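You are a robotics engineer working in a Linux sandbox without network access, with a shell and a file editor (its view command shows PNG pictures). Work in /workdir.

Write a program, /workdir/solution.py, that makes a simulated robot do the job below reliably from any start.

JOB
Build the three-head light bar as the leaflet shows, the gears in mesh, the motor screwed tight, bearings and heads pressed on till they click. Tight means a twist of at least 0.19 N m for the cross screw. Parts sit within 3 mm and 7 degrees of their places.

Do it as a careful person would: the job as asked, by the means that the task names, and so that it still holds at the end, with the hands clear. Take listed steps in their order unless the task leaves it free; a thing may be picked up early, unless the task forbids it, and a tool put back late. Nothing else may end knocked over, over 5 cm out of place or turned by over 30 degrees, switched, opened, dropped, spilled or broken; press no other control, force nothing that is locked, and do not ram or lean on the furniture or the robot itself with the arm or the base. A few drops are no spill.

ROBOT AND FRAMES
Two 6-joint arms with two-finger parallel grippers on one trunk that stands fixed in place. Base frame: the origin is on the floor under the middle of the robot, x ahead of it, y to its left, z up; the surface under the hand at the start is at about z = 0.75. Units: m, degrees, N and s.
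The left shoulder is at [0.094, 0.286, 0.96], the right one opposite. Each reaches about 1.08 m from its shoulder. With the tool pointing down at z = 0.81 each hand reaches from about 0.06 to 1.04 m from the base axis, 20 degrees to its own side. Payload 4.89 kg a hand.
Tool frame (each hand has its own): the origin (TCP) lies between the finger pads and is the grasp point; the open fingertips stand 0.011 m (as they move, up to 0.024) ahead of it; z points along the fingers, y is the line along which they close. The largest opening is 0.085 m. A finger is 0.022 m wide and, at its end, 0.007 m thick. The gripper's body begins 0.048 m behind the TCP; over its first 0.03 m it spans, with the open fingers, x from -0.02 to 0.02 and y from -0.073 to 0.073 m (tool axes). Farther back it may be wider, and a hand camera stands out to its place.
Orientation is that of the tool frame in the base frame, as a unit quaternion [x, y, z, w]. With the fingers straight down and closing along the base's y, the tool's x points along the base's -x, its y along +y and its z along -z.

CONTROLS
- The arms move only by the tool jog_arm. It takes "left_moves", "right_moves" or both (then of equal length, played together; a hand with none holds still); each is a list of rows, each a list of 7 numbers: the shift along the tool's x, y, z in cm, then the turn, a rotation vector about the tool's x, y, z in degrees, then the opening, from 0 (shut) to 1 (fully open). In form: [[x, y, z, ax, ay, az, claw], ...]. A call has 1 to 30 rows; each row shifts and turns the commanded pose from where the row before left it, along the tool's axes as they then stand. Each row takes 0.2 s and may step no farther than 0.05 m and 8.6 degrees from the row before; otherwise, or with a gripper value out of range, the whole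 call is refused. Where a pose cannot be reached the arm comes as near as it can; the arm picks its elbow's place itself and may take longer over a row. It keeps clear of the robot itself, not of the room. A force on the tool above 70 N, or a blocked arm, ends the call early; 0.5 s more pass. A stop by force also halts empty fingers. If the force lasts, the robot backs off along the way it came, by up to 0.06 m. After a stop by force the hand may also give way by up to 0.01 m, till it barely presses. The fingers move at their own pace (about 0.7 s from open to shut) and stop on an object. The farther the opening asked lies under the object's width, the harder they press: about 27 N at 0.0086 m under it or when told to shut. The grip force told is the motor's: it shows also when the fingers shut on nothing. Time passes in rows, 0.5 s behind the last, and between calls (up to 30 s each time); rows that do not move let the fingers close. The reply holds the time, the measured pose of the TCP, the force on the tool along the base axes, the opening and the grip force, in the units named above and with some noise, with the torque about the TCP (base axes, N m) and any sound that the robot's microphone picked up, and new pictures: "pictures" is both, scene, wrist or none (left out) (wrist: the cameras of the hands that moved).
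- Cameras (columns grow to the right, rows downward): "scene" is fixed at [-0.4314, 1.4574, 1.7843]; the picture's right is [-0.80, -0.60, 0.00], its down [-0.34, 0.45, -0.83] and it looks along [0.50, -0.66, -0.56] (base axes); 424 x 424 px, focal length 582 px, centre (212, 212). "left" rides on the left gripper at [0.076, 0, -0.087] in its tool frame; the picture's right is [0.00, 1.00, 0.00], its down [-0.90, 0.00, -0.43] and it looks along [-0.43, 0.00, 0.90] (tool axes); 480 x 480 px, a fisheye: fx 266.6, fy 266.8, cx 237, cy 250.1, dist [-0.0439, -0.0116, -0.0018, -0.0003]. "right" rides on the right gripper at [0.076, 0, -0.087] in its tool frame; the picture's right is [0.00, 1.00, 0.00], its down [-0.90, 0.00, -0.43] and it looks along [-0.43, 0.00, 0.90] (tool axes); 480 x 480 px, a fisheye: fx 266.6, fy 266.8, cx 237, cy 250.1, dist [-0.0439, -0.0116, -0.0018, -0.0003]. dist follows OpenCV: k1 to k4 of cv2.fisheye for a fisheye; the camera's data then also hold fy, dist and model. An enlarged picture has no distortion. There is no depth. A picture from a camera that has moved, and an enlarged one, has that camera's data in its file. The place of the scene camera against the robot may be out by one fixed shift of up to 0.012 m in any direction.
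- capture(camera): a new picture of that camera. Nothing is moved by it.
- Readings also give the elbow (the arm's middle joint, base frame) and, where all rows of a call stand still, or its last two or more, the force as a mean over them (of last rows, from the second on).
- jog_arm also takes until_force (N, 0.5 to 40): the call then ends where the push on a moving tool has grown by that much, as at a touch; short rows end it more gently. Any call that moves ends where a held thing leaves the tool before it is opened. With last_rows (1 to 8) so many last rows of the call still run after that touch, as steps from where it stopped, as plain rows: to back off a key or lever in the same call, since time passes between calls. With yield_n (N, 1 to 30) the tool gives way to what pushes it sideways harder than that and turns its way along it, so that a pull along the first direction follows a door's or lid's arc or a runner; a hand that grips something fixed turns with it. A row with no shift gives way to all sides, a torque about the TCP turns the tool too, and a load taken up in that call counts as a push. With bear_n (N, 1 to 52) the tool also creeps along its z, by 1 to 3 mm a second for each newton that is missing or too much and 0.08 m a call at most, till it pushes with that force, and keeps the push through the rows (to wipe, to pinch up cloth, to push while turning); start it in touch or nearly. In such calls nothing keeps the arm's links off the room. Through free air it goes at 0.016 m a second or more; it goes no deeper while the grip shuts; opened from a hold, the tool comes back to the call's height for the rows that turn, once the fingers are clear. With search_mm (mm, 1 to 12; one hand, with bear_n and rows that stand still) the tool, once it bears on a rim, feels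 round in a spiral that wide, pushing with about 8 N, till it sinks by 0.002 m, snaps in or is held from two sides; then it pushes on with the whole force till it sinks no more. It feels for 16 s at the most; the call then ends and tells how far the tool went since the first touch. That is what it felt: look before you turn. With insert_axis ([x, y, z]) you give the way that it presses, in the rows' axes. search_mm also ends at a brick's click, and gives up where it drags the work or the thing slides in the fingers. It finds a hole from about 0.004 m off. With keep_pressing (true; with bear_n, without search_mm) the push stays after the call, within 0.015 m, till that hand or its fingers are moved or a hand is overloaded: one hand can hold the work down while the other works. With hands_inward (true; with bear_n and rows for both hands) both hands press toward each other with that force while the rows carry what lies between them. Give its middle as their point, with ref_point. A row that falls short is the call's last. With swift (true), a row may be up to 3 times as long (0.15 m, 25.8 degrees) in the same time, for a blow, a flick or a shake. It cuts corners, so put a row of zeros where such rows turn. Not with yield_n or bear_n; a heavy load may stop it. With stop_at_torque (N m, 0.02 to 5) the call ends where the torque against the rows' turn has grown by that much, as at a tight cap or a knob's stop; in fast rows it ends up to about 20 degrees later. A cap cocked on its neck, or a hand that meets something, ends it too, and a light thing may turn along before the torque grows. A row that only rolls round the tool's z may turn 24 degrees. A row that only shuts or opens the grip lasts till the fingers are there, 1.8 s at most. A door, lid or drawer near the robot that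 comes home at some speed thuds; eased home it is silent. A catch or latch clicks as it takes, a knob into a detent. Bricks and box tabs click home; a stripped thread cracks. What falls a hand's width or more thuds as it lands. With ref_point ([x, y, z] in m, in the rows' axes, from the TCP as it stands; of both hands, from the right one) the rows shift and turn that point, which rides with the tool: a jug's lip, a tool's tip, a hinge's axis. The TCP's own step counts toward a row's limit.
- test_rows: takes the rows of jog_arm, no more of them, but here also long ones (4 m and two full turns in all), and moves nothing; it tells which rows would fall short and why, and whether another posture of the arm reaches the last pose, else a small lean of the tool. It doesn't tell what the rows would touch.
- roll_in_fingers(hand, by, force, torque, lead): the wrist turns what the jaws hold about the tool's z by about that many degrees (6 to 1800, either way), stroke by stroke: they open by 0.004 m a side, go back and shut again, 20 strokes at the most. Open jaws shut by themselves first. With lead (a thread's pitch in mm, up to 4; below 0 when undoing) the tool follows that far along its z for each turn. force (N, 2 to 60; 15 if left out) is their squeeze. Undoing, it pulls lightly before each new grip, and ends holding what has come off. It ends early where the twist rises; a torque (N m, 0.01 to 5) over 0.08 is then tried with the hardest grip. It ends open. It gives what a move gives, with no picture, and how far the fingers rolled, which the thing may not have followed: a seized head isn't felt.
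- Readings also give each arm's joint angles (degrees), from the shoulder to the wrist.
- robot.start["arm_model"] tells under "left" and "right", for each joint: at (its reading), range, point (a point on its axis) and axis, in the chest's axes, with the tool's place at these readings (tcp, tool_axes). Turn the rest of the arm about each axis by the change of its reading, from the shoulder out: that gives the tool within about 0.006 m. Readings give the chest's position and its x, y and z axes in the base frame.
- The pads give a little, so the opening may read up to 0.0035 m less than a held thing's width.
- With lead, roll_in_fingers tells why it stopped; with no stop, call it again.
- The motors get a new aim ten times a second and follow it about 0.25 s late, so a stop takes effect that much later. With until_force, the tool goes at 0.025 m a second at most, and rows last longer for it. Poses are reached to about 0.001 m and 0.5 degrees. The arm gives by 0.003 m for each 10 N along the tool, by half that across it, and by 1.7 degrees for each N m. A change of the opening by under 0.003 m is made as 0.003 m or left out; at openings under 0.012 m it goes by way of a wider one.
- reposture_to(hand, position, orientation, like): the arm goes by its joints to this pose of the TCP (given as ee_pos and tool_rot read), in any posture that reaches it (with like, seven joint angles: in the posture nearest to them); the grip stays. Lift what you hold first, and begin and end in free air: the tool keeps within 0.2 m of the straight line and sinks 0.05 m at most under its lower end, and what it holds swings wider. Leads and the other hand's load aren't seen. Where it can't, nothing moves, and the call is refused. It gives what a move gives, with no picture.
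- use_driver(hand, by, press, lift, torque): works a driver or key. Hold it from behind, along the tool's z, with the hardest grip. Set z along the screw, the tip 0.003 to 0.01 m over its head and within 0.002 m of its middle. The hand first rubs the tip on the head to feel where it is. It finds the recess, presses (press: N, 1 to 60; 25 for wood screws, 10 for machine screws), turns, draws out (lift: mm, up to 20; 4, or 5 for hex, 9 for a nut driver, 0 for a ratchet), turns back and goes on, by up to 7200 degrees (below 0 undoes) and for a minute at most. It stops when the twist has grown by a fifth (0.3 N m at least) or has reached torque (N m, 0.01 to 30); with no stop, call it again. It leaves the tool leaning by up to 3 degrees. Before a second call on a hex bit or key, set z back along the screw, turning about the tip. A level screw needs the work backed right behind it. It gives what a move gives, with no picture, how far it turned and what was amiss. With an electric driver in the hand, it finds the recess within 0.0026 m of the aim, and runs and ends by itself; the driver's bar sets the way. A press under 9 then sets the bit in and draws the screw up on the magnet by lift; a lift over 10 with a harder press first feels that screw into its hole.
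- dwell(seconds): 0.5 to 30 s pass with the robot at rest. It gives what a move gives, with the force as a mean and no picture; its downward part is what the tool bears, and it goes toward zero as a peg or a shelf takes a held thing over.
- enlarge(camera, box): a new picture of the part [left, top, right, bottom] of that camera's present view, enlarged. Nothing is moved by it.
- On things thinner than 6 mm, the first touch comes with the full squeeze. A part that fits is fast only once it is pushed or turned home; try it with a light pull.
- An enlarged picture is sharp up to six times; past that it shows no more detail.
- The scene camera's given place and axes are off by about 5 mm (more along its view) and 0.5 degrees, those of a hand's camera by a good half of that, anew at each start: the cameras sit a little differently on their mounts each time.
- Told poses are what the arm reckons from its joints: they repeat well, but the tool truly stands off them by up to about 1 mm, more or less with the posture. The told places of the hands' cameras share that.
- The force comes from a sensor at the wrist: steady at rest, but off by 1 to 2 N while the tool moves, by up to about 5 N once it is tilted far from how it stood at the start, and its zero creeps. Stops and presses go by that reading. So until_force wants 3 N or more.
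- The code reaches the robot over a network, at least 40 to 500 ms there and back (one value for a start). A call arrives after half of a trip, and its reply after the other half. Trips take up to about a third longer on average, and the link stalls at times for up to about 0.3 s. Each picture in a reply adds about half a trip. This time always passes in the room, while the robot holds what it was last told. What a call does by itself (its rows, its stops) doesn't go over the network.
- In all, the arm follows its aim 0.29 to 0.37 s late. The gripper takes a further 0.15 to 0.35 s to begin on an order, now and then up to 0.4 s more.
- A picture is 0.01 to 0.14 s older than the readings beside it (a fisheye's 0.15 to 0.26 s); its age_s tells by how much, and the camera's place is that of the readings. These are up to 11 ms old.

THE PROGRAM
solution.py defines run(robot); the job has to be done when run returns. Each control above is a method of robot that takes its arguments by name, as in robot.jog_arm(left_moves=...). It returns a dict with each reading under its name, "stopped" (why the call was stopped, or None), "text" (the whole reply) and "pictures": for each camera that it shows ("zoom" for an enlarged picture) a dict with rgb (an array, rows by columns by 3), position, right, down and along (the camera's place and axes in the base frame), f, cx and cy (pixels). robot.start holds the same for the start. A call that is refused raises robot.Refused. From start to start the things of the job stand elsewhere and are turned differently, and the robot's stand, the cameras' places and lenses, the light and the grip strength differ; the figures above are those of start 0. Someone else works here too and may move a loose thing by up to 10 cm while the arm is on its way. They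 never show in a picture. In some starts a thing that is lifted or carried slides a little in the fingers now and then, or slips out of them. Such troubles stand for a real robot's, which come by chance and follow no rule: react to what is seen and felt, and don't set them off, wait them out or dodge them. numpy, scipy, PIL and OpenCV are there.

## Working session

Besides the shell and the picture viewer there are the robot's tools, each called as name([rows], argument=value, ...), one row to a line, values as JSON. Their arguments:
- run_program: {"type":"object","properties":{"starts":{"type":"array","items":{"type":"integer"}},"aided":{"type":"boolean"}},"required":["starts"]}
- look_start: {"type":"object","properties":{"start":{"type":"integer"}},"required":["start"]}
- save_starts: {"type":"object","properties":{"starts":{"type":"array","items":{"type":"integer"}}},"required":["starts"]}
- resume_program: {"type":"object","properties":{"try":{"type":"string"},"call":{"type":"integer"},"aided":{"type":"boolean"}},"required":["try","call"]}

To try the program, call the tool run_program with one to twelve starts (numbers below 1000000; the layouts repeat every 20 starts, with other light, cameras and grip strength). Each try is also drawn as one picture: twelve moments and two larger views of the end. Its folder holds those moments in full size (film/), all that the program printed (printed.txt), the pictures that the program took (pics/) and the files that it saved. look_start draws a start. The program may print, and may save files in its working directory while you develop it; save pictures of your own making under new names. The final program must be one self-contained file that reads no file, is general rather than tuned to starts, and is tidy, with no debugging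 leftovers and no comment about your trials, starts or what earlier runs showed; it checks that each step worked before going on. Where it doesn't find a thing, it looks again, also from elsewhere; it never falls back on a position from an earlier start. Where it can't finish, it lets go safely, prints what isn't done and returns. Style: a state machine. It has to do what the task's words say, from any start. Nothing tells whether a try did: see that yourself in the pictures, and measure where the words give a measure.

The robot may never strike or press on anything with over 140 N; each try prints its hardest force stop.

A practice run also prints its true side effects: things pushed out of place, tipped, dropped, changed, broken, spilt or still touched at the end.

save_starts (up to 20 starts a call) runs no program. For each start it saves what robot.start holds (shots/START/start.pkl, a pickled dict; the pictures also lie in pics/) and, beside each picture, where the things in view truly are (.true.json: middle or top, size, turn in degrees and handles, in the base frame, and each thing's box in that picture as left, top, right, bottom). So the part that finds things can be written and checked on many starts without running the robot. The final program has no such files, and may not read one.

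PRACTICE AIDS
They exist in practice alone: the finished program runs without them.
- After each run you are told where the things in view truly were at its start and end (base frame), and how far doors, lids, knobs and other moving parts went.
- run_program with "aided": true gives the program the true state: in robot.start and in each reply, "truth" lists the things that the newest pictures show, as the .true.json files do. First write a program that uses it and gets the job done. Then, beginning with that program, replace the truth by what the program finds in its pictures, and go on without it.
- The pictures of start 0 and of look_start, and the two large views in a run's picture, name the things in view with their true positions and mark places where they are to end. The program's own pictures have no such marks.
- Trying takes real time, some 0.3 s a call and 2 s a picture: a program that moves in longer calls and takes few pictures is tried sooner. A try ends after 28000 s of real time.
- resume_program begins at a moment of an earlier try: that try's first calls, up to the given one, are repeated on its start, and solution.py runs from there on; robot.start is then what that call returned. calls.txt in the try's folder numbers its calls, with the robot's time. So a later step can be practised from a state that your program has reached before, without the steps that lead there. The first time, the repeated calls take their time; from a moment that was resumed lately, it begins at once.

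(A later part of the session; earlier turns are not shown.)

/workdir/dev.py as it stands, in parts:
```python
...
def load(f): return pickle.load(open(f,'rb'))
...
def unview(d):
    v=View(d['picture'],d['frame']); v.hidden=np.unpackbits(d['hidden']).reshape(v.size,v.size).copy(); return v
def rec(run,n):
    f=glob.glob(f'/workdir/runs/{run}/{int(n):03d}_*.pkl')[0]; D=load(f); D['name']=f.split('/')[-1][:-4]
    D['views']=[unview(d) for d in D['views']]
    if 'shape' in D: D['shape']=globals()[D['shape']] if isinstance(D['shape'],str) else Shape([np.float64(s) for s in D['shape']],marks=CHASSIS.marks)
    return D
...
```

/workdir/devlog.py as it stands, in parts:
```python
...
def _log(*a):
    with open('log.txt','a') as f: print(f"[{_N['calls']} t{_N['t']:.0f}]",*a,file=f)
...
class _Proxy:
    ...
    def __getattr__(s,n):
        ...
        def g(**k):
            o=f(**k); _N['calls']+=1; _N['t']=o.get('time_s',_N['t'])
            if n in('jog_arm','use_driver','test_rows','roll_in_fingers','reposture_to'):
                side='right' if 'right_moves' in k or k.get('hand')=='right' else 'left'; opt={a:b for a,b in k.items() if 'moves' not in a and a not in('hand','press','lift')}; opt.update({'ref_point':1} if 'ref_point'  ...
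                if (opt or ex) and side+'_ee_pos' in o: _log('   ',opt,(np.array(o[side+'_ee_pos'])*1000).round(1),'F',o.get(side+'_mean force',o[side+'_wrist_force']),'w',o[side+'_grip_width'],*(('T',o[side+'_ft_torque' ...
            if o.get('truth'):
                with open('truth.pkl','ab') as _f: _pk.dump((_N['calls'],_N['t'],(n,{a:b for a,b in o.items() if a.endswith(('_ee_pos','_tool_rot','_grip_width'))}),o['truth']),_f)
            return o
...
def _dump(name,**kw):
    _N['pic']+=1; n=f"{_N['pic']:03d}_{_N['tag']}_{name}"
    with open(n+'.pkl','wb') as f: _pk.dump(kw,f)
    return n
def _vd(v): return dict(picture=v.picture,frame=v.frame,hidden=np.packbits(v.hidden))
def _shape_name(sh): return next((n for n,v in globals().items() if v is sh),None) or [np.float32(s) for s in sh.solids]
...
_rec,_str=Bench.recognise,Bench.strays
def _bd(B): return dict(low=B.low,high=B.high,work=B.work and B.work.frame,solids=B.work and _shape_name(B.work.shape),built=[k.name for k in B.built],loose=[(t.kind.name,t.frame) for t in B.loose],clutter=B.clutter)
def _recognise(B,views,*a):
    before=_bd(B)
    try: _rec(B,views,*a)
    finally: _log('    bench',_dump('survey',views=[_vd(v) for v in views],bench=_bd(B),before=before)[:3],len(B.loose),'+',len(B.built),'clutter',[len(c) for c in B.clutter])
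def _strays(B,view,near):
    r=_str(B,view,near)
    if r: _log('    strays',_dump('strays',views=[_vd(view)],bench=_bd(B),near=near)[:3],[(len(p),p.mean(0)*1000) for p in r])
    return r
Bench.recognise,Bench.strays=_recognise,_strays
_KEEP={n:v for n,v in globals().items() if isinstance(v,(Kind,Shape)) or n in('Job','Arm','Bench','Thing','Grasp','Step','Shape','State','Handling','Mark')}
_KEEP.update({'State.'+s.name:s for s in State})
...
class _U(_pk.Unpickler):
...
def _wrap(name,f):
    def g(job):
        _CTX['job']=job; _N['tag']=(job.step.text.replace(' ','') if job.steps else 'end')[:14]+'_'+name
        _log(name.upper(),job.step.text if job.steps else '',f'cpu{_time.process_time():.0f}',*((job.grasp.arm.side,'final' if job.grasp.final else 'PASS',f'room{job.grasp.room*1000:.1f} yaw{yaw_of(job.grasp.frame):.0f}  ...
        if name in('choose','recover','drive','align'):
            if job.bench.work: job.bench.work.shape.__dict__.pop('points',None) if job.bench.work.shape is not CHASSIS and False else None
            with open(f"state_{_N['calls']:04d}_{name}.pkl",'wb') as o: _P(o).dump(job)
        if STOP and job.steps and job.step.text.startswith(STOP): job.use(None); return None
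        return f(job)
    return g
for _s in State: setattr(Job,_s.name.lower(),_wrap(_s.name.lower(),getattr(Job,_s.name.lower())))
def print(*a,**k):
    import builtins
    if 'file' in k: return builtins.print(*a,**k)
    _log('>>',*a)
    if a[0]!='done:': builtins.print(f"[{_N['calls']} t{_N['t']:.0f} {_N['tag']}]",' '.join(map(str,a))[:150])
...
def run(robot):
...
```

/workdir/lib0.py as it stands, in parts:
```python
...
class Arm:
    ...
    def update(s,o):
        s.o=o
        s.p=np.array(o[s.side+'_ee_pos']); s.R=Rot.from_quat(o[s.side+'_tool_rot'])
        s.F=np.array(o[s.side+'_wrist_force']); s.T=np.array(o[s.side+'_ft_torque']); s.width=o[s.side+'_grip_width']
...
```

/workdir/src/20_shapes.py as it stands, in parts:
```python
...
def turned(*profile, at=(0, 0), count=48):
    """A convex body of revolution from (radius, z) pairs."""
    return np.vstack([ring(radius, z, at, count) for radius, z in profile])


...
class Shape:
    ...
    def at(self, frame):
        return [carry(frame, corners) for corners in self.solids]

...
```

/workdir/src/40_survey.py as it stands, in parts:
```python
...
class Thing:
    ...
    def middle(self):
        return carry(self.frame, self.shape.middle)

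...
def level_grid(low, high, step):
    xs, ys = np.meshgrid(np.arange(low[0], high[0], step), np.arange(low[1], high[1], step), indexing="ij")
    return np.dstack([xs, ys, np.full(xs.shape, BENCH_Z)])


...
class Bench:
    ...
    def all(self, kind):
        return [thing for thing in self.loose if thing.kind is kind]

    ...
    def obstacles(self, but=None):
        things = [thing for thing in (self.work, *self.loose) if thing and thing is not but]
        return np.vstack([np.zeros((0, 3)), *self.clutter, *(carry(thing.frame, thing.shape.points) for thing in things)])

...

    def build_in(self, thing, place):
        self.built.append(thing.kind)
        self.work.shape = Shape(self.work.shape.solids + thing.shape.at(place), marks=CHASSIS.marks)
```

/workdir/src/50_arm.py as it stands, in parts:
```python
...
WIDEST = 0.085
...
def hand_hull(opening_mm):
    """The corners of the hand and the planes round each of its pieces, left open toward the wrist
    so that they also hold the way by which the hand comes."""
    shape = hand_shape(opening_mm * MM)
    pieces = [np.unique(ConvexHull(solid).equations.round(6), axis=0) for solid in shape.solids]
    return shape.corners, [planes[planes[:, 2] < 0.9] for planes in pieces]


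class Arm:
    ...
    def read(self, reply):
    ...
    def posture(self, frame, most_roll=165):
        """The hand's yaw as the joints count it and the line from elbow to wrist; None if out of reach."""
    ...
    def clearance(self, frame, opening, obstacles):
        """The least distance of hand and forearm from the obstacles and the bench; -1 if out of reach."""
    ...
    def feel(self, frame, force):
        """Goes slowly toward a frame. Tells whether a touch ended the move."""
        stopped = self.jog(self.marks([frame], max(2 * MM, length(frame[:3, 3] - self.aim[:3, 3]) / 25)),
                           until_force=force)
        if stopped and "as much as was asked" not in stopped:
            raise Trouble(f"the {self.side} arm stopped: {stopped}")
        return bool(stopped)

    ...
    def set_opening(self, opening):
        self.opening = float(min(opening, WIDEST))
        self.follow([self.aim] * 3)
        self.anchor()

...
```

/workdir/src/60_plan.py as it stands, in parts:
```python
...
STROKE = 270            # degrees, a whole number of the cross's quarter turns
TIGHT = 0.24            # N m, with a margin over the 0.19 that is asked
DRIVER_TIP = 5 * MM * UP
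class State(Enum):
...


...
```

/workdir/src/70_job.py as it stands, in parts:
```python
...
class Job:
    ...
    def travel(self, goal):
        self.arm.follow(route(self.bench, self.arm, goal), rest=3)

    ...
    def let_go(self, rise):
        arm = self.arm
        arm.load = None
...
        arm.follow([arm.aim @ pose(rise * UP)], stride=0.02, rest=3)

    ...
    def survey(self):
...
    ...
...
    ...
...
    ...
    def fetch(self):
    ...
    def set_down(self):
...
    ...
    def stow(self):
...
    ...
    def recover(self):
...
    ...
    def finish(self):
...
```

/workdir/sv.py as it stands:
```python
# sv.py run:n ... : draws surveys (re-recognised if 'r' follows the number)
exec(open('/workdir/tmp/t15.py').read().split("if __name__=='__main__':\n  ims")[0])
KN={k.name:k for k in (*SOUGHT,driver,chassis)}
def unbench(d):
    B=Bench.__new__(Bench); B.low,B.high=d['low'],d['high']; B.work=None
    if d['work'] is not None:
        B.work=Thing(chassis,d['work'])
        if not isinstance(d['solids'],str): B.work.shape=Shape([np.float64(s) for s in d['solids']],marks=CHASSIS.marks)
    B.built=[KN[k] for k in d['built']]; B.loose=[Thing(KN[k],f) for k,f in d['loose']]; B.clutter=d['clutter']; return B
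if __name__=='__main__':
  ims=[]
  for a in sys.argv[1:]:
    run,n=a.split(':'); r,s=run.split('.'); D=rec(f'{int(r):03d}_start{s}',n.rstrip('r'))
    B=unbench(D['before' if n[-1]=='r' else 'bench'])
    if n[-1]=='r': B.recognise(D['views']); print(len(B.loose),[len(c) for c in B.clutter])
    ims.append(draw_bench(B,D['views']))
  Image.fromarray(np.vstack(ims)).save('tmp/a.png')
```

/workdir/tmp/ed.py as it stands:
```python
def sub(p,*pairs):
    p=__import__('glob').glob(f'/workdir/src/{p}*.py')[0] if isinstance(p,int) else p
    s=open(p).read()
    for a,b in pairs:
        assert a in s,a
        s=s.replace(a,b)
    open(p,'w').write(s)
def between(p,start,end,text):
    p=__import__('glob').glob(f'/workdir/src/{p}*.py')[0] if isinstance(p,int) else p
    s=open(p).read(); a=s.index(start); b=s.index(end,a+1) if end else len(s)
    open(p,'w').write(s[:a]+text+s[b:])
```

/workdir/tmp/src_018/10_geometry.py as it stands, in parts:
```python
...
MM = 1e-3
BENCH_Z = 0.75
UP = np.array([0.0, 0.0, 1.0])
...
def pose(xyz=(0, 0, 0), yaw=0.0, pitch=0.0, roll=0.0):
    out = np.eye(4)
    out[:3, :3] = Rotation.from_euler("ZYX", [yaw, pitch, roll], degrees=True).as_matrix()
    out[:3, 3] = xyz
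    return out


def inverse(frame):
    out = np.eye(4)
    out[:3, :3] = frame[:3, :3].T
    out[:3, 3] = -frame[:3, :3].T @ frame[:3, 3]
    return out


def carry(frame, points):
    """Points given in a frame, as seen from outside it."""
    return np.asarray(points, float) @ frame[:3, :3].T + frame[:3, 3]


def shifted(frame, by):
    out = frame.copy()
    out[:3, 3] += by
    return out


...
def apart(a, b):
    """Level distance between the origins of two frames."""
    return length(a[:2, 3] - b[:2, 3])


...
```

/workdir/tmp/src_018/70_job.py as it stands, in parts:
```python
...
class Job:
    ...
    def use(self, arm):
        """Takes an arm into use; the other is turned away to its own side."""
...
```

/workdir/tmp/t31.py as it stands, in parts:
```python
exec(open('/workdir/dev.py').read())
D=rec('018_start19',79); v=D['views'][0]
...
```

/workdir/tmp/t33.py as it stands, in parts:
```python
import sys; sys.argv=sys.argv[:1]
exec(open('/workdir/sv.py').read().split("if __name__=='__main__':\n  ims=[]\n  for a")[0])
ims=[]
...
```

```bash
    period = kind.period if kind.period >= 60 or (kind.period and not gripped) else 10
    return [pose(yaw=yaw) for yaw in np.arange(0, 359, period)]


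def lying(shape, spot, rest):
    """The frame of a shape that lies on the bench with its middle over a spot, turned like the rest."""
    frame = shifted(rest, spot - carry(rest, shape.middle))
    return shifted(frame, (BENCH_Z - carry(frame, shape.corners)[:, 2].min()) * UP)


def look_pose(frame, thing):
    """The hand drawn back from a grip far enough to see the thing."""
    rise = max(thing.top + 0.055, BENCH_Z + 0.115) - frame[2, 3]
    return frame @ pose(rise * UP)


def best_grasp(bench, arm, thing, grasps):
    """The one with most room for the open hand; among equals the one least turned and tilted."""
    obstacles = bench.obstacles(but=thing)
    obstacles = obstacles[(np.abs(obstacles - thing.middle).max(1) < 0.2) | (obstacles[:, 2] > BENCH_Z + 0.05)]
    possible = []
    for grasp in grasps:
        frame = grasp.frame
        if arm.posture(frame) and arm.posture(look_pose(frame, thing)) and arm.posture(shifted(frame, 0.1 * UP)):
            merit = grasp.merit - abs(arm.turn_to(frame)) / 150 - tilt_of(frame) / 20
            for slack in (6 * MM, 4.5 * MM, 3 * MM):
                room = min(slack, arm.clearance(frame, grasp.width + 2 * slack, obstacles))
                if room > 1 * MM:
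                    possible.append(replace(grasp, slack=slack, merit=merit + room / MM))
                if room == slack or room < -3 * MM:
                    break
    return max(possible, key=lambda grasp: grasp.merit, default=None)


def final_grasp(bench, arm, thing):
    """A grip from which the thing can be built in."""
    handling = HANDLING[thing.kind]
    return best_grasp(bench, arm, thing, [Grasp(arm, thing, thing.frame @ turn @ handling.grip(), handling.width * MM, None)
                                          for turn in turns(thing.kind, True) if tilt_of(thing.frame) < 35])


def passing_grasp(bench, arm, thing):
    """A grip, leaning if need be, that serves to put a standing thing where it is easier to take."""
    handling = HANDLING[thing.kind]
    grips = [(replace(handling, tip_z=tip_z, offset=0, pitch=pitch).grip(), merit) for pitch in (0, -15, 15, -25, 25)
             for tip_z, merit in ((handling.tip_z, 0), (thing.shape.height / MM - 8, -4))]
    return best_grasp(bench, arm, thing, [
        Grasp(arm, thing, thing.frame @ turn @ grip, handling.width * MM, np.eye(4), merit=merit)
        for turn in turns(thing.kind, True) for grip, merit in grips if tilt_of(thing.frame) < 35])


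def tippings(thing):
    """The ways to tip a fallen thing into a handier rest, about an axis along which the fingers can close.
    Each is (yaw of the hand, width, rest, rank of that rest)."""
    rests = [[pose(pitch=pitch, roll=roll) @ turn for turn in turns(thing.kind, True)]
             for pitch, roll in ((0, 0), *thing.kind.rests)]
    now = np.argmax([max(rest[2, :3] @ thing.frame[2, :3] for rest in alike) for alike in rests])
    for rank, alike in enumerate(rests[:now]):
        for rest in alike if rank else alike[:1]:
            rising = thing.frame[:3, :3] @ rest[2, :3]
            axis = np.abs(unit(np.cross(UP, rising)) @ thing.frame[:3, :3])
            across = axis[1] > 0.98 if thing.kind.period == 180 else axis[2] < 0.08
            if rising[2] > -0.5 and (across or (thing.kind is block and axis[2] > 0.98)):
                width = HANDLING[thing.kind].width * MM if across else thing.shape.height
                yield np.degrees(np.arctan2(rising[1], rising[0])), width, rest, rank


def tipping_grasp(bench, arm, thing, leans=range(30, 66, 5)):
    """A leaning grip on a fallen thing, from which the hand tips it up by leaning the other way.
    With no lean it only serves to lay the thing elsewhere."""
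    waist, grasps = carry(thing.frame, HANDLING[thing.kind].waist * MM * UP), []
    for (yaw, width, rest, rank), lean, facing in itertools.product(tippings(thing), leans, (0, 180)):
        rest = rest if lean else thing.frame
        body = hand_hull(round(width / MM))[0]
        for depth, aside in ((12, 0), (9, 2), (6.5, 4.5), (4.5, 6.5), (3, 8)):
            frame = pose(waist, yaw, lean) @ pose((-aside * MM * bool(lean), 0, finger_reach(width) - depth * MM), facing)
            put = lying(thing.shape, waist, rest) @ inverse(thing.frame) @ frame
            if carry(frame, body)[:, 2].min() > BENCH_Z + 0.8 * MM:
                gap = carry(put, body)[:, 2].min() - BENCH_Z
                if gap > 4 * MM:
                    grasps.append(Grasp(arm, thing, frame, width, rest, merit=min(gap / MM, 15) / 5 - tilt_of(put) / 20 - 5 * rank))
                break
    return best_grasp(bench, arm, thing, grasps)


def shifting_grasp(bench, arm, thing):
    return tipping_grasp(bench, arm, thing, leans=(0,))


def can_build(bench, arm, step):
    """Whether the arm reaches a step's place and some way over it."""
    site = bench.work.frame @ step.place
    over = site[:3, 3] + (HANDLING[step.kind].grip()[2, 3] + 0.075) * UP
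    return arm.posture(pose(over, arm.bearing_to(site))) is not None


def placing_turn(bench, arm, step):
    """Of the turns that make no difference to the held thing at its place, the one that suits the hand."""
    obstacles, choices = bench.obstacles(), []
    for turn in turns(step.kind):
        on_work = step.place @ turn @ inverse(arm.held)
        askew = min(abs(wrap(yaw_of(on_work) - yaw)) for yaw in step.yaws)
        frame = bench.work.frame @ on_work
        if arm.posture(frame) and arm.posture(shifted(frame, 0.06 * UP)):
            room = arm.clearance(shifted(frame, 0.012 * UP), arm.width + 0.01, obstacles) if askew < 30 else 0
            choices.append((min(room / MM, 4) - askew / 8 - abs(arm.turn_to(frame)) / 150, turn))
    if not choices:
        raise Trouble("its place is out of reach")
    return max(choices, key=lambda choice: choice[0])[1]


def resting_pose(bench, arm, builder, rest):
    """The hand's frame that puts the held thing in that rest on a free spot, where the builder can take it."""
    obstacles, thing = bench.obstacles(), arm.load
    spots = level_grid(bench.low + 0.07, bench.high - 0.07, 0.025).reshape(-1, 3)
    free = cKDTree(obstacles[:, :2]).query(spots[:, :2])[0] - thing.shape.reach
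    off_range = np.abs(np.linalg.norm((spots - builder.base)[:, :2], axis=1) - 0.55) - 0.22
    costs = np.linalg.norm(spots - arm.frame[:3, 3], axis=1) + 10 * np.maximum(0.05 - free, 0) + 10 * np.maximum(off_range, 0)
    take = final_grasp if tilt_of(rest) < 35 else tipping_grasp
    for spot in spots[np.argsort(costs)][free[np.argsort(costs)] > 0.015][:200]:
        frames = [lying(thing.shape, spot, pose(yaw=yaw) @ rest) @ inverse(arm.held) for yaw in range(0, 360, 30)]
        frames = [frame for frame in frames if arm.posture(frame) and arm.posture(shifted(frame, 0.1 * UP))
                  and arm.posture(frame @ pose(0.07 * UP))]
        for frame in sorted(frames, key=lambda frame: abs(arm.turn_to(frame))):
            if (arm.clearance(frame, arm.width + 0.012, obstacles) > 6 * MM
                    and take(bench, builder, Thing(thing.kind, frame @ arm.held))):
                return frame
    raise Trouble("there is no free spot on the bench")


''')
sub(60,("    if arm.posture(goal) is None:","    if arm.posture(goal, 174) is None:"),
("        while arm.posture(frame):","        while arm.posture(frame, 180):"),
("int(max(apart(start, goal) / 0.04, abs(turn) / 8))","int(max(apart(start, goal) / 0.04, abs(turn) / 8, 7 * length(leans[1] - leans[0])))"))
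E
python3 tmp/e1.py; python3 - <<'E'
s=open('/workdir/src/70_job.py').read()
a=s.index("    def calibrate(self):"); b=s.index("    # -- taking a thing")
calib=s[a:b]
new='''

# ---------------------------------------------------------------------------------------------
# Close looks
# ---------------------------------------------------------------------------------------------

GOOD_MATCH = 0.45


def best_fit(fits):
    return max(fits, key=lambda fit: fit.match)


def spin_range(kind):
    return 4 if kind.period else 0.01


def slide_and_spin(views, kind, frame, ranges):
    """Finds a thing roughly near a frame; a gear's teeth may stand anyhow."""
    spins = np.linspace(-0.5, 0.5, 8, endpoint=False) * min(kind.period, 20) if kind.period else [0]
    return max((slide(views, kind.shape, frame @ pose(yaw=spin), ranges) for spin in spins), key=lambda found: found[0])[1]


def locate(view, kind, frame):
    """Fits a thing that stands or lies at about that frame."""
    if kind is driver and tilt_of(frame) < 35:
        lean = (slide([view], DRIVER, frame, 8 * MM * LEVEL)[1] - frame)[:3, 3] / 0.11
        frame = nudged(frame, np.r_[0, 0, 0, np.cross(UP, lean)], 0.04 * UP)
        return fit_driver(view, frame, (1, 1, 0.5), (2, 2), 0.04 * UP)
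    if tilt_of(frame) < 5:
        frame = slide_and_spin([view], kind, frame, 8 * MM * LEVEL)
        return fit_pose([view], kind.shape, frame, (3, 3, 0.3), (0.01, 0.01, spin_range(kind)))
    return fit_pose([view], kind.shape, slide([view], kind.shape, frame, 6 * MM * LEVEL)[1], (2, 2, 0.3), (1, 1, 4))


def find_fallen(views, kind, suspect):
    """Tries a kind in each of its rests near a spot: first against what is not green, then by its edges."""
    corners = kind.shape.corners[ConvexHull(kind.shape.corners).vertices]
    points = np.vstack([corners[::1 + len(corners) // 60], kind.shape.points[::1 + len(kind.shape.points) // 60]])
    span = 0.4 * suspect.shape.radius + 3 * MM
    moves = np.stack(np.meshgrid(*[np.linspace(-span, span, 15)] * 2), -1).reshape(-1, 2) @ LEVEL
    covered = [ramp(colours(view)[..., 1], 0.04, 0.16) * (1 - 0.4 * view.hidden) for view in views]
    fits = []
    for pitch, roll in ((0, 0), *kind.rests):
        guesses = []
        for yaw in range(0, 360, 10):
            frame = lying(kind.shape, suspect.middle, pose(yaw=yaw, pitch=pitch, roll=roll))
            scores = sum(sample(np.float32(cover), view.project(carry(frame, points)[:, None] + moves)).mean(0)
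                         for view, cover in zip(views, covered))
            guesses.append((scores.max(), shifted(frame, moves[scores.argmax()])))
        for _, frame in sorted(guesses, key=lambda guess: -guess[0])[:4]:
            frame = slide_and_spin(views, kind, frame, 3 * MM * LEVEL) if 0 < kind.period < 60 else frame
            fits.append(fit_pose(views, kind.shape, frame, (2, 2, 1), (3, 3, 8), reach=3 * MM))
    return best_fit(fits)


def find_near_place(views, kind, site):
    """Fits a part that has come to stand on the chassis at or over its place."""
    frame = slide_and_spin(views, kind, shifted(site, 0.01 * UP), np.diag([9, 9, 13]) * MM)
    return fit_pose(views, kind.shape, frame, (2, 2, 2), (6, 6, spin_range(kind)), reach=4 * MM)


def fit_driver(view, frame, shift_mm, turn_deg, pivot):
    """Fits the driver's handle, whose flats may face any way."""
    return best_fit(fit_pose([view], DRIVER, frame @ pose(yaw=spin), shift_mm, (*turn_deg, 8), reach=6 * MM, pivot=pivot)
                    for spin in (0, -20, 20))


def look_at_load(arm):
    """Measures how the thing sits in the fingers: as it was taken, or slid and swung between them."""
    kind, held = arm.load.kind, arm.held
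    view = arm.close_view(carry(arm.frame @ held, kind.shape.corners), 0.012)
    view.frame = inverse(arm.frame) @ view.frame
    up = arm.frame[2, :3]
    slid = slide([view], kind.shape, shifted(held, -3 * MM * up), [12 * MM * up, (0.5 * MM, 0, 0)])[1]
    if kind is driver:
        fit, loose = (fit_driver(view, frame, (1, 0.7, 2), (1, 3), inverse(held)[:3, 3]) for frame in (held, slid))
    else:
        fit = fit_pose([view], kind.shape, held, (1, 1, 0.3), (0.3, 0.3, spin_range(kind)))
        loose = fit_pose([view], kind.shape, slid, (0.7, 0.7, 2), (1, 2, spin_range(kind)))
    if loose.match > fit.match + 0.12:
        fit = loose
    if fit.match < 0.3:
        raise Trouble(f"the {kind.name} does not sit in the fingers as it should")
    arm.held = fit.frame


def look_at_support(arm, thing, point, margin):
    """Measures anew where the chassis or the stand is, most exactly at a point of it."""
    view = arm.close_view(carry(thing.frame, point), margin)
    if arm.load:
        view = view.without(arm.load.shape.at(arm.frame @ arm.held))
    fit = fit_pose([view], thing.shape, thing.frame, (1.5, 1.5, 0.7), (0.01, 0.01, 0.3), pivot=point)
    if fit.match < 0.65:
        frame = slide([view], thing.shape, thing.frame, 0.012 * LEVEL)[1]
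        moved = fit_pose([view], thing.shape, frame, (3, 3, 0.5), (0.01, 0.01, 2), reach=4 * MM, pivot=point)
        fit = moved if moved.match > fit.match + 0.1 else fit
    if fit.match < GOOD_MATCH:
        raise Trouble(f"the {thing.kind.name} is not where it was")
    thing.frame = fit.frame


# ---------------------------------------------------------------------------------------------
# The job, as a state machine: each method does one state's work and returns the next state
# ---------------------------------------------------------------------------------------------

SETBACKS_PER_STEP = 12


class Job:
    def __init__(self, robot):
        self.robot = robot
        self.arms = [Arm(robot, side) for side in ("left", "right")]
        self.arm = self.arms[0]                     # the one now at work
        self.bench = Bench([View(arm.lens) for arm in self.arms])
        self.steps = leaflet_steps()                # those still to do
        self.views = {}                             # of the last survey, by arm
        self.calibrated = False
        self.grasp = self.find_grasp = None         # the grip in use, and the function that chose it
        self.setbacks = 0                           # in this step
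        self.retries = 0                            # with the thing now held
        self.near_place = False                     # whether a part may have been left at this step's place
        self.turned = 0                             # degrees, at this step's screw

    @property
    def step(self):
        return self.steps[0]

    @property
    def handling(self):
        return HANDLING[self.step.kind]

    @property
    def site(self):
        return self.bench.work.frame @ self.step.place

    def arms_near(self, frame):
        return sorted(self.arms, key=lambda arm: arm.range_to(frame))

    def run(self):
        state = State.SURVEY
        while state is not None:
            if self.setbacks > SETBACKS_PER_STEP and state is not State.RECOVER:
                state = State.FINISH
            try:
                state = getattr(self, state.name.lower())()
            except (Trouble, self.robot.Refused) as trouble:
                print(f"{state.name.lower()}: {trouble}")
                self.setbacks += 1
                state = State.RECOVER if self.setbacks < SETBACKS_PER_STEP + 4 else None
        print("Not done: " + ", ".join(step.text for step in self.steps) if self.steps else "The light bar is built.")

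    def step_done(self):
        print("done:", self.steps.pop(0).text)
        self.setbacks = self.retries = self.turned = 0
        self.near_place = False
        return State.CHOOSE if self.steps else State.FINISH

    # -- moving about

    def travel(self, goal):
        self.arm.follow(route(self.bench, self.arm, goal), rest=3)

    def use(self, arm):
        """Takes an arm into use; the other is turned away to its own side."""
        for other in self.arms:
            outward = pose(yaw=55 * np.sign(other.base[1]))
            parked = shifted(outward, other.base + carry(outward, (0.4, 0, 0.1)))
            if other is not arm and apart(other.frame, parked) > 0.03:
                self.arm = other
                self.travel(parked)
        self.arm = arm or self.arm

    def let_go(self, rise):
        arm = self.arm
        arm.load = None
        arm.set_opening(self.grasp.width + 0.01)
        arm.follow([arm.aim @ pose(rise * UP)], stride=0.02, rest=3)

    # -- getting to know the bench

    def survey(self):
        """Looks down on the bench from a grid of places, which moves with each setback."""
        bench, shift = self.bench, 0.025 * ((self.setbacks + 1) % 3 - 1)
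        middle = (bench.low[1] + bench.high[1]) / 2
        for arm in sorted(self.arms, key=lambda arm: (bool(arm.load), arm is not self.arm)):
            self.use(arm)
            arm.opening, height = (0, 0.41) if arm.load else (WIDEST, 0.255)
            self.views[arm] = []
            for row, out in enumerate((0.1, 0.3, 0.5)):
                for ahead in (0.06, 0.24, 0.42)[::(-1) ** row]:
                    spot = np.array([bench.low[0] + ahead - abs(shift), middle + out * np.sign(arm.base[1]) + shift])
                    spot = spot - CAMERA_AT[:2] - arm.base[:2]
                    frame = pose((*arm.base[:2] + unit(spot) * np.clip(length(spot), 0.3, 0.83), BENCH_Z + height))
                    if arm.posture(frame):
                        self.travel(frame)
                        self.views[arm].append(arm.wide_view())
        bench.recognise(sum(self.views.values(), []))
        return State.CHOOSE if self.calibrated else State.CALIBRATE

'''+calib+'''    def look_round(self, thing):
        """Close views of a thing from three sides, with the other known things left out."""
        obstacles, choices = self.bench.obstacles(), []
        for arm, height in itertools.product(self.arms_near(thing.frame), (0.1, 0.14, 0.21)):
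            spot = pose((*thing.middle[:2], max(BENCH_Z + height, thing.top + 0.06)))
            frames = [spot @ pose(yaw=arm.heading_to(spot) + turn) @ pose((-0.02, 0, 0)) for turn in (-120, 0, 120)]
            choices.append((arm, [frame for frame in frames if arm.clearance(frame, WIDEST, obstacles) > 0.015]))
        arm, frames = max(choices, key=lambda choice: len(choice[1]))
        self.use(arm)
        arm.opening, views = WIDEST, []
        for frame in frames:
            self.travel(frame)
            view = arm.close_view(thing.middle, max(thing.shape.reach, self.step.kind.shape.reach) + 0.018)
            views.append(view.without([solid for other in self.bench.loose if other.kind is not unknown for solid in other.solids]))
        return views

    def search(self):
        """Looks at each unknown thing, till one is found to be of the wanted kind, however it lies."""
        bench, kind = self.bench, self.step.kind
        for suspect in sorted(bench.all(unknown), key=lambda thing: abs(np.log(thing.shape.reach / kind.shape.reach)))[:4]:
            views = [view.without(bench.work.solids) for view in self.look_round(suspect)]
            if views and (fit := find_fallen(views, kind, suspect)).match > GOOD_MATCH:
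                found = Thing(kind, fit.frame)
                bench.loose = [found] + [thing for thing in bench.loose if thing is not suspect and (
                    thing.kind is not unknown or length(thing.middle - found.middle) > kind.shape.reach)]
                return State.CHOOSE
        raise Trouble(f"no {kind.name} is in sight")

    def inspect(self):
        """Sees whether a part that was lost at its place is there: built in, or to be taken up again."""
        kind, proud = self.step.kind, self.handling.proud * MM
        self.near_place = False
        views = self.look_round(Thing(kind, shifted(self.site, 0.01 * UP)))
        if not views or (fit := find_near_place(views, kind, self.site)).match < GOOD_MATCH:
            return State.CHOOSE
        if differ(fit.frame, shifted(self.site, proud * UP), 0) < 2 * MM and not self.handling.press:
            self.bench.build_in(kind, self.step.place)
            return self.step_done()
        self.bench.loose.append(Thing(kind, fit.frame))
        return self.choose(self.bench.loose[-1:])

    # -- taking a thing

    def choose(self, things=None):
        """Picks the thing for the next step and a grip: one to build with, else one to move or right it with."""
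        bench = self.bench
        if self.arm.load:
            return self.step.state if self.grasp.rest is None else State.STOW
        if self.near_place:
            return State.INSPECT
        things = things or sorted(bench.all(self.step.kind), key=lambda thing: apart(thing.frame, self.site))
        if not things:
            return State.SEARCH
        for self.find_grasp in (final_grasp, passing_grasp, tipping_grasp, shifting_grasp):
            arms = [arm for arm in self.arms if self.find_grasp is not final_grasp or can_build(bench, arm, self.step)]
            grasps = [grasp for arm in arms for thing in things if (grasp := self.find_grasp(bench, arm, thing))]
            if grasps:
                self.grasp = max(grasps, key=lambda grasp: grasp.merit - 4 * grasp.arm.range_to(
                    self.site if grasp.rest is None else grasp.frame))
                return State.FETCH
        raise Trouble(f"the hands cannot get at a {self.step.kind.name}")

    def fetch(self):
        bench, arm, thing = self.bench, self.grasp.arm, self.grasp.thing
        self.use(arm)
        arm.opening = min(self.grasp.width + 0.03, WIDEST)
        self.travel(look_pose(self.grasp.frame, thing))
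        if self.setbacks == 0 and bench.strays(arm.wide_view(), thing.frame):
            raise Trouble(f"something has been moved near the {thing.kind.name}")
        view = arm.close_view(carry(thing.frame, thing.shape.corners), 0.014)
        fit = locate(view.without([solid for other in (bench.work, *bench.loose) for solid in other.solids
                                   if other is not thing and solid[:, 2].max() > thing.top]), thing.kind, thing.frame)
        if fit.match < GOOD_MATCH:
            if self.setbacks == 0:
                raise Trouble(f"the {thing.kind.name} is not where it was")
            self.setbacks += 1
            thing.kind = unknown
            return State.SEARCH
        thing.frame = fit.frame
        grasp = self.find_grasp(bench, arm, thing)
        if grasp is None:
            raise Trouble(f"there is no room for the fingers at the {thing.kind.name}")
        self.grasp = grasp
        if differ(arm.aim, look_pose(grasp.frame, thing)) > 0.05:
            self.travel(look_pose(grasp.frame, thing))
        arm.opening = grasp.width + 2 * grasp.slack
        nearest = carry(inverse(grasp.frame) @ thing.frame, thing.shape.corners)[:, 2].max()
        arm.settle(grasp.frame @ pose((nearest + finger_reach(arm.opening) + 6 * MM) * UP))
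        if arm.feel(grasp.frame, 6):
            raise Trouble(f"the fingers met something beside the {thing.kind.name}")
        arm.set_opening(0)
        if abs(arm.width - grasp.width) > 4 * MM:
            raise Trouble(f"the fingers missed the {thing.kind.name}")
        bench.loose.remove(thing)
        arm.load, arm.held, self.retries = thing, inverse(arm.frame) @ thing.frame, 0
        arm.held[1, 3] = (inverse(grasp.frame) @ thing.frame)[1, 3]
        in_stand = thing.kind is driver and tilt_of(thing.frame) < 35
        arm.follow([shifted(arm.aim, 0.09 * thing.frame[:3, 2] if in_stand else 0.03 * UP)], stride=0.015)
        if grasp.rest is None:
            return self.step.state
        return State.STOW if thing.kind is driver and tilt_of(grasp.rest) < 35 else State.SET_DOWN

    def set_down(self):
        """Puts the held thing on a free spot of the bench."""
        arm, thing = self.arm, self.arm.load
        rest = np.eye(4) if self.grasp.rest is None else self.grasp.rest
        goal = resting_pose(self.bench, arm, self.arms_near(self.site)[0] if tilt_of(rest) < 35 else arm, rest)
        self.travel(shifted(goal, 0.025 * UP))
        arm.feel(shifted(goal, -4 * MM * UP), 3.5)
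        arm.follow([arm.frame])
        frame = arm.frame @ arm.held
        thing.frame = lying(thing.shape, carry(frame, thing.shape.middle), goal @ arm.held)
        self.bench.loose.append(thing)
        self.let_go(0.07)
        self.setbacks += 1
        return State.SURVEY if self.grasp.rest is None else State.CHOOSE

    # -- building it in

    def hover(self):
        """Holds the thing over its place and measures both."""
        arm = self.arm
        arm.held = arm.held @ inverse(placing_turn(self.bench, arm, self.step))
        self.travel(self.site @ pose(np.multiply(self.handling.hover, MM)) @ inverse(arm.held))
        look_at_load(arm)
        look_at_support(arm, self.bench.work, self.step.place[:3, 3], 0.075)

    def align(self):
        self.hover()
        return State.SEAT

    def seat(self):
        """Lowers the part till it rests, and checks by its height that it went in."""
        arm, handling = self.arm, self.handling

        def too_high(by):
            return (arm.frame @ arm.held)[2, 3] - self.site[2, 3] > (handling.proud + by) * MM

        arm.clicks = 0
        arm.settle(shifted(self.site @ inverse(arm.held), (handling.entry + 4) * MM * UP))
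        if not arm.feel(shifted(arm.aim, -(handling.entry + 10) * MM * UP), 5):
            raise Trouble(f"the {self.step.kind.name} met nothing at its place")
        for force in (8, 12):
            if too_high(1.5):
                arm.bear(force)
        if too_high(2.6):
            look_at_load(arm)
        if too_high(2.6):
            arm.bear(8, search_mm=2.5)
        if too_high(2.6):
            raise Trouble(f"the {self.step.kind.name} does not go in")
        arm.follow([arm.frame])
        if handling.press and not arm.clicks:
            return State.PRESS
        self.let_go(0.06)
        return State.CHECK

    def press(self):
        """Presses on the part's top with the fingertips, ever harder, till it clicks or is home."""
        arm, handling, kind = self.arm, self.handling, self.step.kind
        home = self.site[2, 3] + kind.shape.height

        def tips_over_home():
            return carry(arm.frame, hand_hull(handling.press)[0])[:, 2].min() - home

        arm.load = None
        arm.set_opening(handling.width * MM + 8 * MM)
        arm.follow([shifted(arm.aim, ((handling.proud + 6) * MM - tips_over_home()) * UP)], stride=0.02)
        arm.set_opening(handling.press * MM)
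        if not arm.feel(shifted(arm.aim, -(handling.proud + 11) * MM * UP), 4) or tips_over_home() < -3 * MM:
            raise Trouble(f"the {kind.name} is not at its place")
        for force in (20, 27, 34, 42):
            if not (arm.clicks or (kind is block and tips_over_home() < 1.2 * MM)):
                arm.bear(force)
        if not arm.clicks and tips_over_home() > 2 * MM:
            raise Trouble(f"the {kind.name} does not go home")
        arm.follow([shifted(arm.frame, 5 * MM * UP), shifted(arm.frame, 0.045 * UP)], stride=0.02)
        arm.set_opening(handling.width * MM + 0.03)
        return State.CHECK

    def check(self):
        """Sees that the part stands at its place, if need be from other sides."""
        kind, arm = self.step.kind, self.arm
        site = shifted(self.site, (0 if self.handling.press else self.handling.proud) * MM * UP)

        def shown_by(views):
            fit = fit_pose(views, kind.shape, site, (1, 1, 0.5), (0.5, 0.5, spin_range(kind)))
            return fit.match > 0.35 and differ(fit.frame, site, 0) < 3 * MM

        if not (shown_by([arm.close_view(carry(site, kind.shape.corners), 0.014)]) or shown_by(self.look_round(Thing(kind, site)))):
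            raise Trouble(f"the {kind.name} is not at its place")
        self.bench.build_in(kind, self.step.place)
        return self.step_done()

    # -- the screws

    def tip_place(self):
        """Where the driver's tip is, from the middle of the screw's top when that is down."""
        return carry(self.arm.frame @ self.arm.held, DRIVER_TIP) - carry(self.site, SCREW.height * UP)

    def drive(self):
        """Runs a screw down stroke by stroke till the twist grows; the last turns are slow."""
        arm = self.arm
        self.hover()
        if tilt_of(arm.held) > 3 or differ(arm.held, inverse(self.handling.grip()), 0) > 0.018:
            return State.STOW
        top, yaw = carry(self.site, SCREW.height * UP), arm.heading_to(self.site) + STROKE / 2

        def at_screw(height, turn=0):
            return pose(top + height * UP, yaw + turn) @ pose(-carry(arm.held, DRIVER_TIP))

        self.travel(at_screw(0.025))
        heights = [4 * MM]
        while len(heights) < 4 or heights[-1] < heights[-4] - 0.7 * MM:
            tip = carry(arm.held, DRIVER_TIP)
            arm.settle(at_screw(heights[-1] + 6 * MM))
            arm.feel(at_screw(heights[-1] - 9 * MM), 4)
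            fast = self.turned + STROKE < SCREW_RUN
            self.turned += STROKE
            for angles in [np.linspace(0, -STROKE, 14)] if fast else [np.linspace(0, -STROKE / 4, 28)] * 4:
                if arm.roll(arm.aim, [0, *angles, angles[-1]], tip, bear_n=8, stop_at_torque=0.1):
                    return State.TIGHTEN
            place = self.tip_place()
            if length(place[:2]) > 4 * MM or place[2] < -9 * MM:
                raise Trouble("the bit has slid off the screw")
            back = np.linspace(3, STROKE, 14)
            arm.roll(at_screw(place[2] + 7 * MM, -STROKE), [3, 3, *back, STROKE, STROKE], tip)
            arm.follow([arm.aim], rest=1)
            look_at_load(arm)
            heights.append(place[2] + (carry(arm.held, DRIVER_TIP) - tip)[2])
        raise Trouble("the screw does not sink")

    def tighten(self):
        """Turns on by single degrees till the twist read at rest is enough, eases it off and draws the bit out."""
        arm = self.arm
        tip = carry(arm.held, DRIVER_TIP)
        tight = any(arm.twist(-1, tip, 10) > TIGHT for _ in range(25))
        any(arm.twist(1.5, tip, 5) < 0.03 for _ in range(6))
        arm.twist(2, tip, 5)
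        seated = arm.frame
        for wiggle in (2, -4, 6, -8, 8, -4):
            if not arm.feel(shifted(arm.frame, 0.02 * UP), 4):
                break
            arm.twist(wiggle, tip, 3)
        look_at_load(arm)
        if not tight:
            raise Trouble("the screw is not tight yet")
        if self.tip_place()[2] - arm.frame[2, 3] + seated[2, 3] > -0.6 * MM:
            raise Trouble("the screw binds before it is down")
        return self.step_done()

    def stow(self):
        """Puts the driver into its stand, turned as it was if the hand can."""
        arm, bench = self.arm, self.bench
        if not bench.all(stand):
            raise Trouble("the driver's stand is not in sight")
        holder, obstacles = bench.all(stand)[0], bench.obstacles()

        def over_hole(gap, turn):
            frame = pose(carry(holder.frame, (STAND.height + gap) * UP - DRIVER_TIP), yaw_of(arm.load.frame) + turn)
            return frame @ inverse(arm.held)

        turn = min(range(-180, 180, 15), key=lambda turn: abs(turn) + 1000 * sum(
            not arm.posture(frame, 172) or arm.clearance(frame, arm.width + 0.01, obstacles) < 4 * MM
            for frame in (over_hole(0.03, turn), over_hole(-STAND.height, turn))))
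        self.travel(over_hole(0.025, turn))
        look_at_load(arm)
        look_at_support(arm, holder, STAND.height * UP, 0.07)
        arm.settle(over_hole(4 * MM, turn))
        arm.feel(over_hole(-STAND.height, turn), 5)
        for angle in range(0, 360, 60):
            if arm.frame[2, 3] > over_hole(-0.03, turn)[2, 3]:
                aside = 4 * MM * pose(yaw=angle)[:3, 0]
                arm.follow([over_hole(6 * MM, turn), shifted(over_hole(6 * MM, turn), aside)], stride=0.01, rest=3)
                arm.feel(shifted(over_hole(-STAND.height, turn), aside), 5)
        if arm.frame[2, 3] > over_hole(-0.03, turn)[2, 3]:
            raise Trouble("the driver does not go into its stand")
        arm.load.frame = over_hole(DRIVER_TIP[2] - STAND.height, turn) @ arm.held
        bench.loose.append(arm.load)
        self.let_go(0.075)
        if self.step.state is State.STOW:
            return self.step_done()
        self.setbacks += 1
        return State.CHOOSE

    # -- when something went wrong, and the end

    def recover(self):
        """Draws the hand back. What it still holds is tried again, then put down; else the bench is surveyed anew."""
        arm = self.arm
        arm.anchor()
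        if arm.load and arm.width < 0.5 * self.grasp.width:
            arm.load = None
        if arm.load is None and arm.opening == 0:
            arm.set_opening(arm.width + 0.012)
        if arm.frame[2, 3] < BENCH_Z + 0.28:
            arm.follow([shifted(arm.aim, 0.04 * (UP if arm.load else arm.aim[:3, 2]))], stride=0.01, rest=2)
        if not self.steps:
            return State.FINISH
        if arm.load is None:
            self.near_place |= self.calibrated and self.step.kind is not driver and apart(arm.frame, self.site) < 0.06
            return State.SURVEY
        self.retries += 1
        if arm.load.kind is driver:
            return State.CHOOSE if self.retries % 3 else State.SURVEY
        return State.ALIGN if self.retries < 2 and self.grasp.rest is None else State.SET_DOWN

    def finish(self):
        """Lets go of what is still held, and takes the hands away."""
        for self.arm in [arm for arm in self.arms if arm.load]:
            if self.arm.load.kind is driver:
                self.stow()
            else:
                self.set_down()
        self.use(None)
        return None


def run(robot):
    Job(robot).run()
'''
open('/workdir/src/70_job.py','w').write(new)
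exec(open('/workdir/tmp/ed.py').read())
sub(60,("    CHOOSE = auto()\n","    INSPECT = auto()\n    CHOOSE = auto()\n"))
sub(50,("""        return self._view(self.robot.capture(camera=self.side)["pictures"][self.side])
""","""        view = self._view(self.robot.capture(camera=self.side)["pictures"][self.side])
        return view.without(self.load.shape.at(self.frame @ self.held)) if self.load else view
"""))
E
```

```text
(no output)
```

```bash
cd /workdir && df -h . | tail -1; du -sh runs; cat > tmp/e1.py <<'E'
exec(open('/workdir/tmp/ed.py').read())
sub(40,("""    def build_in(self, thing, place):
        self.built.append(thing.kind)
        self.work.shape = Shape(self.work.shape.solids + thing.shape.at(place)""","""    def build_in(self, kind, place):
        self.built.append(kind)
        self.work.shape = Shape(self.work.shape.solids + kind.shape.at(place)"""))
sub(60,("TIGHT = 0.24 ","TIGHT = 0.27 "))
between(70,"    def finish(self):","def run(robot)",'''    def finish(self):
        """Puts away what is still held, at the worst on whatever is under it, and takes the hands away."""
        for self.arm in [arm for arm in self.arms if arm.load]:
            try:
                self.stow() if self.arm.load.kind is driver else self.set_down()
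            except (Trouble, self.robot.Refused):
                self.arm.feel(shifted(self.arm.aim, (BENCH_Z - self.arm.aim[2, 3]) * UP), 4)
                self.let_go(0.07)
        self.use(None)
        return None


''')
sub('/workdir/devlog.py',("[(len(p),p.mean(0)*1000) for p in r]","[(round(t.shape.height*1000),t.middle*1000) for t in r]"),
("'final' if job.grasp.final else 'PASS',f'room{job.grasp.room*1000:.1f}","job.find_grasp.__name__,f'merit{job.grasp.merit:.1f}"),
("or n in('Job',","or n.endswith('_grasp') or n in('Job',"),
("def _vd(v): return dict(picture=v.picture,","""def _pic(p):
    if 'file' not in p:
        _N['rgb']=_N.get('rgb',0)+1; p['file']=f"rgb{_N['rgb']:04d}.pkl"
        with open(p['file'],'wb') as f: _pk.dump({**p,'rgb':cv2.imencode('.png',p['rgb'],[cv2.IMWRITE_PNG_COMPRESSION,1])[1]},f)
    return p['file']
def _vd(v): return dict(picture=_pic(v.picture),"""),
("if name in('choose','recover','drive','align'):","if name in('choose','recover','drive','align','survey','search'):"),
("    def g(job):","    def g(job,*a):"),("        return f(job)\n","        return f(job,*a)\n"),
("opt.update({'ref_point':1} if 'ref_point' in k else {}); ex","opt.pop('ref_point',0); ex"),
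("loose=[(t.kind.name,t.frame) for t in B.loose]","loose=[(t.kind.name,t.frame,*([t.shape.solids] if t.kind is unknown else [])) for t in B.loose]"),
("'clutter',[len(c) for c in B.clutter])","'clutter',[len(c) for c in B.clutter],[(round(t.shape.reach*1000),(t.middle[:2]*1000).round()) for t in B.all(unknown)])"))
sub('/workdir/dev.py',("    D['views']=[unview(d) for d in D['views']]","""    for d in D['views']:
        if isinstance(d['picture'],str): d['picture']=load(f"/workdir/runs/{run}/{d['picture']}"); d['picture']['rgb']=cv2.imdecode(d['picture']['rgb'],1)
    D['views']=[unview(d) for d in D['views']]"""))
sub('/workdir/sv.py',("driver,chassis)","driver,chassis,unknown)"),("[Thing(KN[k],f) for k,f in d['loose']]","[Thing(KN[k],f,*map(Shape,s)) for k,f,*s in d['loose']]"))
E
python3 tmp/e1.py; grep -n "'file'" devlog.py | head -2; python3 - <<'E'
import pickle
for s in (0,2,5):
    S=pickle.load(open(f'/workdir/shots/{s}/start.pkl','rb')); print(S['left_ee_pos'],S['pictures']['left'].keys())
E
cat > tmp/x2.py <<'E'
def _drop(job,pitch,roll,height):
    arm,bench=job.arm,job.bench; th=arm.load
    ob=bench.obstacles(); spots=level_grid(bench.low+0.1,(bench.low[0]+.42,bench.high[1]-0.1),0.02).reshape(-1,3)
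    free=cKDTree(ob[:,:2]).query(spots[:,:2])[0]
    for spot in spots[np.argsort(-np.minimum(free,.1)+.02*np.linalg.norm(spots-arm.frame[:3,3],axis=1))]:
        F=[lying(th.shape,spot,pose(yaw=y,pitch=pitch,roll=roll)@arm.held)@inverse(arm.held) for y in range(7,360,40)]
        F=[shifted(f,max(height,BENCH_Z+.006-carry(f,hand_hull(85)[0])[:,2].min())*UP) for f in F]
        F=[f for f in F if arm.posture(f) and arm.posture(shifted(f,.12*UP)) and arm.clearance(f,WIDEST,ob)>.015]
        if F: break
    job.travel(F[_N['calls']%len(F)]); arm.load=None; arm.set_opening(job.grasp.width+.035)
    bench.loose.append(Thing(unknown,pose(spot),Shape([turned((25+th.shape.reach/MM,0),(25+th.shape.reach/MM,50),count=12)])))
    _log('dropped',th.kind.name,spot*1000)
def _scatter(job,plan):
    steps=job.steps
    for kind,*how in plan:
        job.steps=[next(s for s in steps if s.kind is kind)]; job.setbacks=1
        try:
            if job.choose() is State.FETCH and job.fetch() is not State.SEARCH: _drop(job,*how)
        except Trouble as t: print('scatter',t); job.recover(); job.near_place=False
    job.steps=steps; job.setbacks=0
def _study(job):
    old=[t for t in job.bench.loose if t.kind is not unknown]
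    job.survey()
    new=[t for t in job.bench.loose if not any(apart(t.frame,o.frame)<.008 for o in old)]
    for t in new: t.was,t.kind=t.kind.name,unknown
    for t in sorted(new,key=lambda t:t.middle[1]):
        try: _log('look',_dump('look',views=[_vd(v) for v in job.look_round(t)],frame=t.frame,solids=t.shape.solids,was=t.was)[:3],t.was,t.middle*1000)
        except Trouble as e: print('look',e)
_cal=Job.calibrate
def _cal2(job):
    r=_cal(job); p=tuple(np.round(job.robot.start['left_ee_pos'][:2],2))
    if p in PLANS: _scatter(job,PLANS[p]); _study(job); job.use(None); return None
    job.steps=[s for s in job.steps if not any(k in s.text for k in ('bearing','spindle','idler','head'))]
    return r
Job.calibrate=_cal2
E
```

```text
/dev/vda        252G  4.8G   77G   6% /
3.3G	runs
30:    if 'file' not in p:
31:        _N['rgb']=_N.get('rgb',0)+1; p['file']=f"rgb{_N['rgb']:04d}.pkl"
[0.5309, 0.4009, 1.0254] dict_keys(['position', 'right', 'down', 'along', 'f', 'cx', 'cy', 'fy', 'dist', 'model', 'age_s', 'rgb'])
[0.5398, 0.1512, 1.0775] dict_keys(['position', 'right', 'down', 'along', 'f', 'cx', 'cy', 'fy', 'dist', 'model', 'age_s', 'rgb'])
[0.5572, 0.2724, 1.0782] dict_keys(['position', 'right', 'down', 'along', 'f', 'cx', 'cy', 'fy', 'dist', 'model', 'age_s', 'rgb'])
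```

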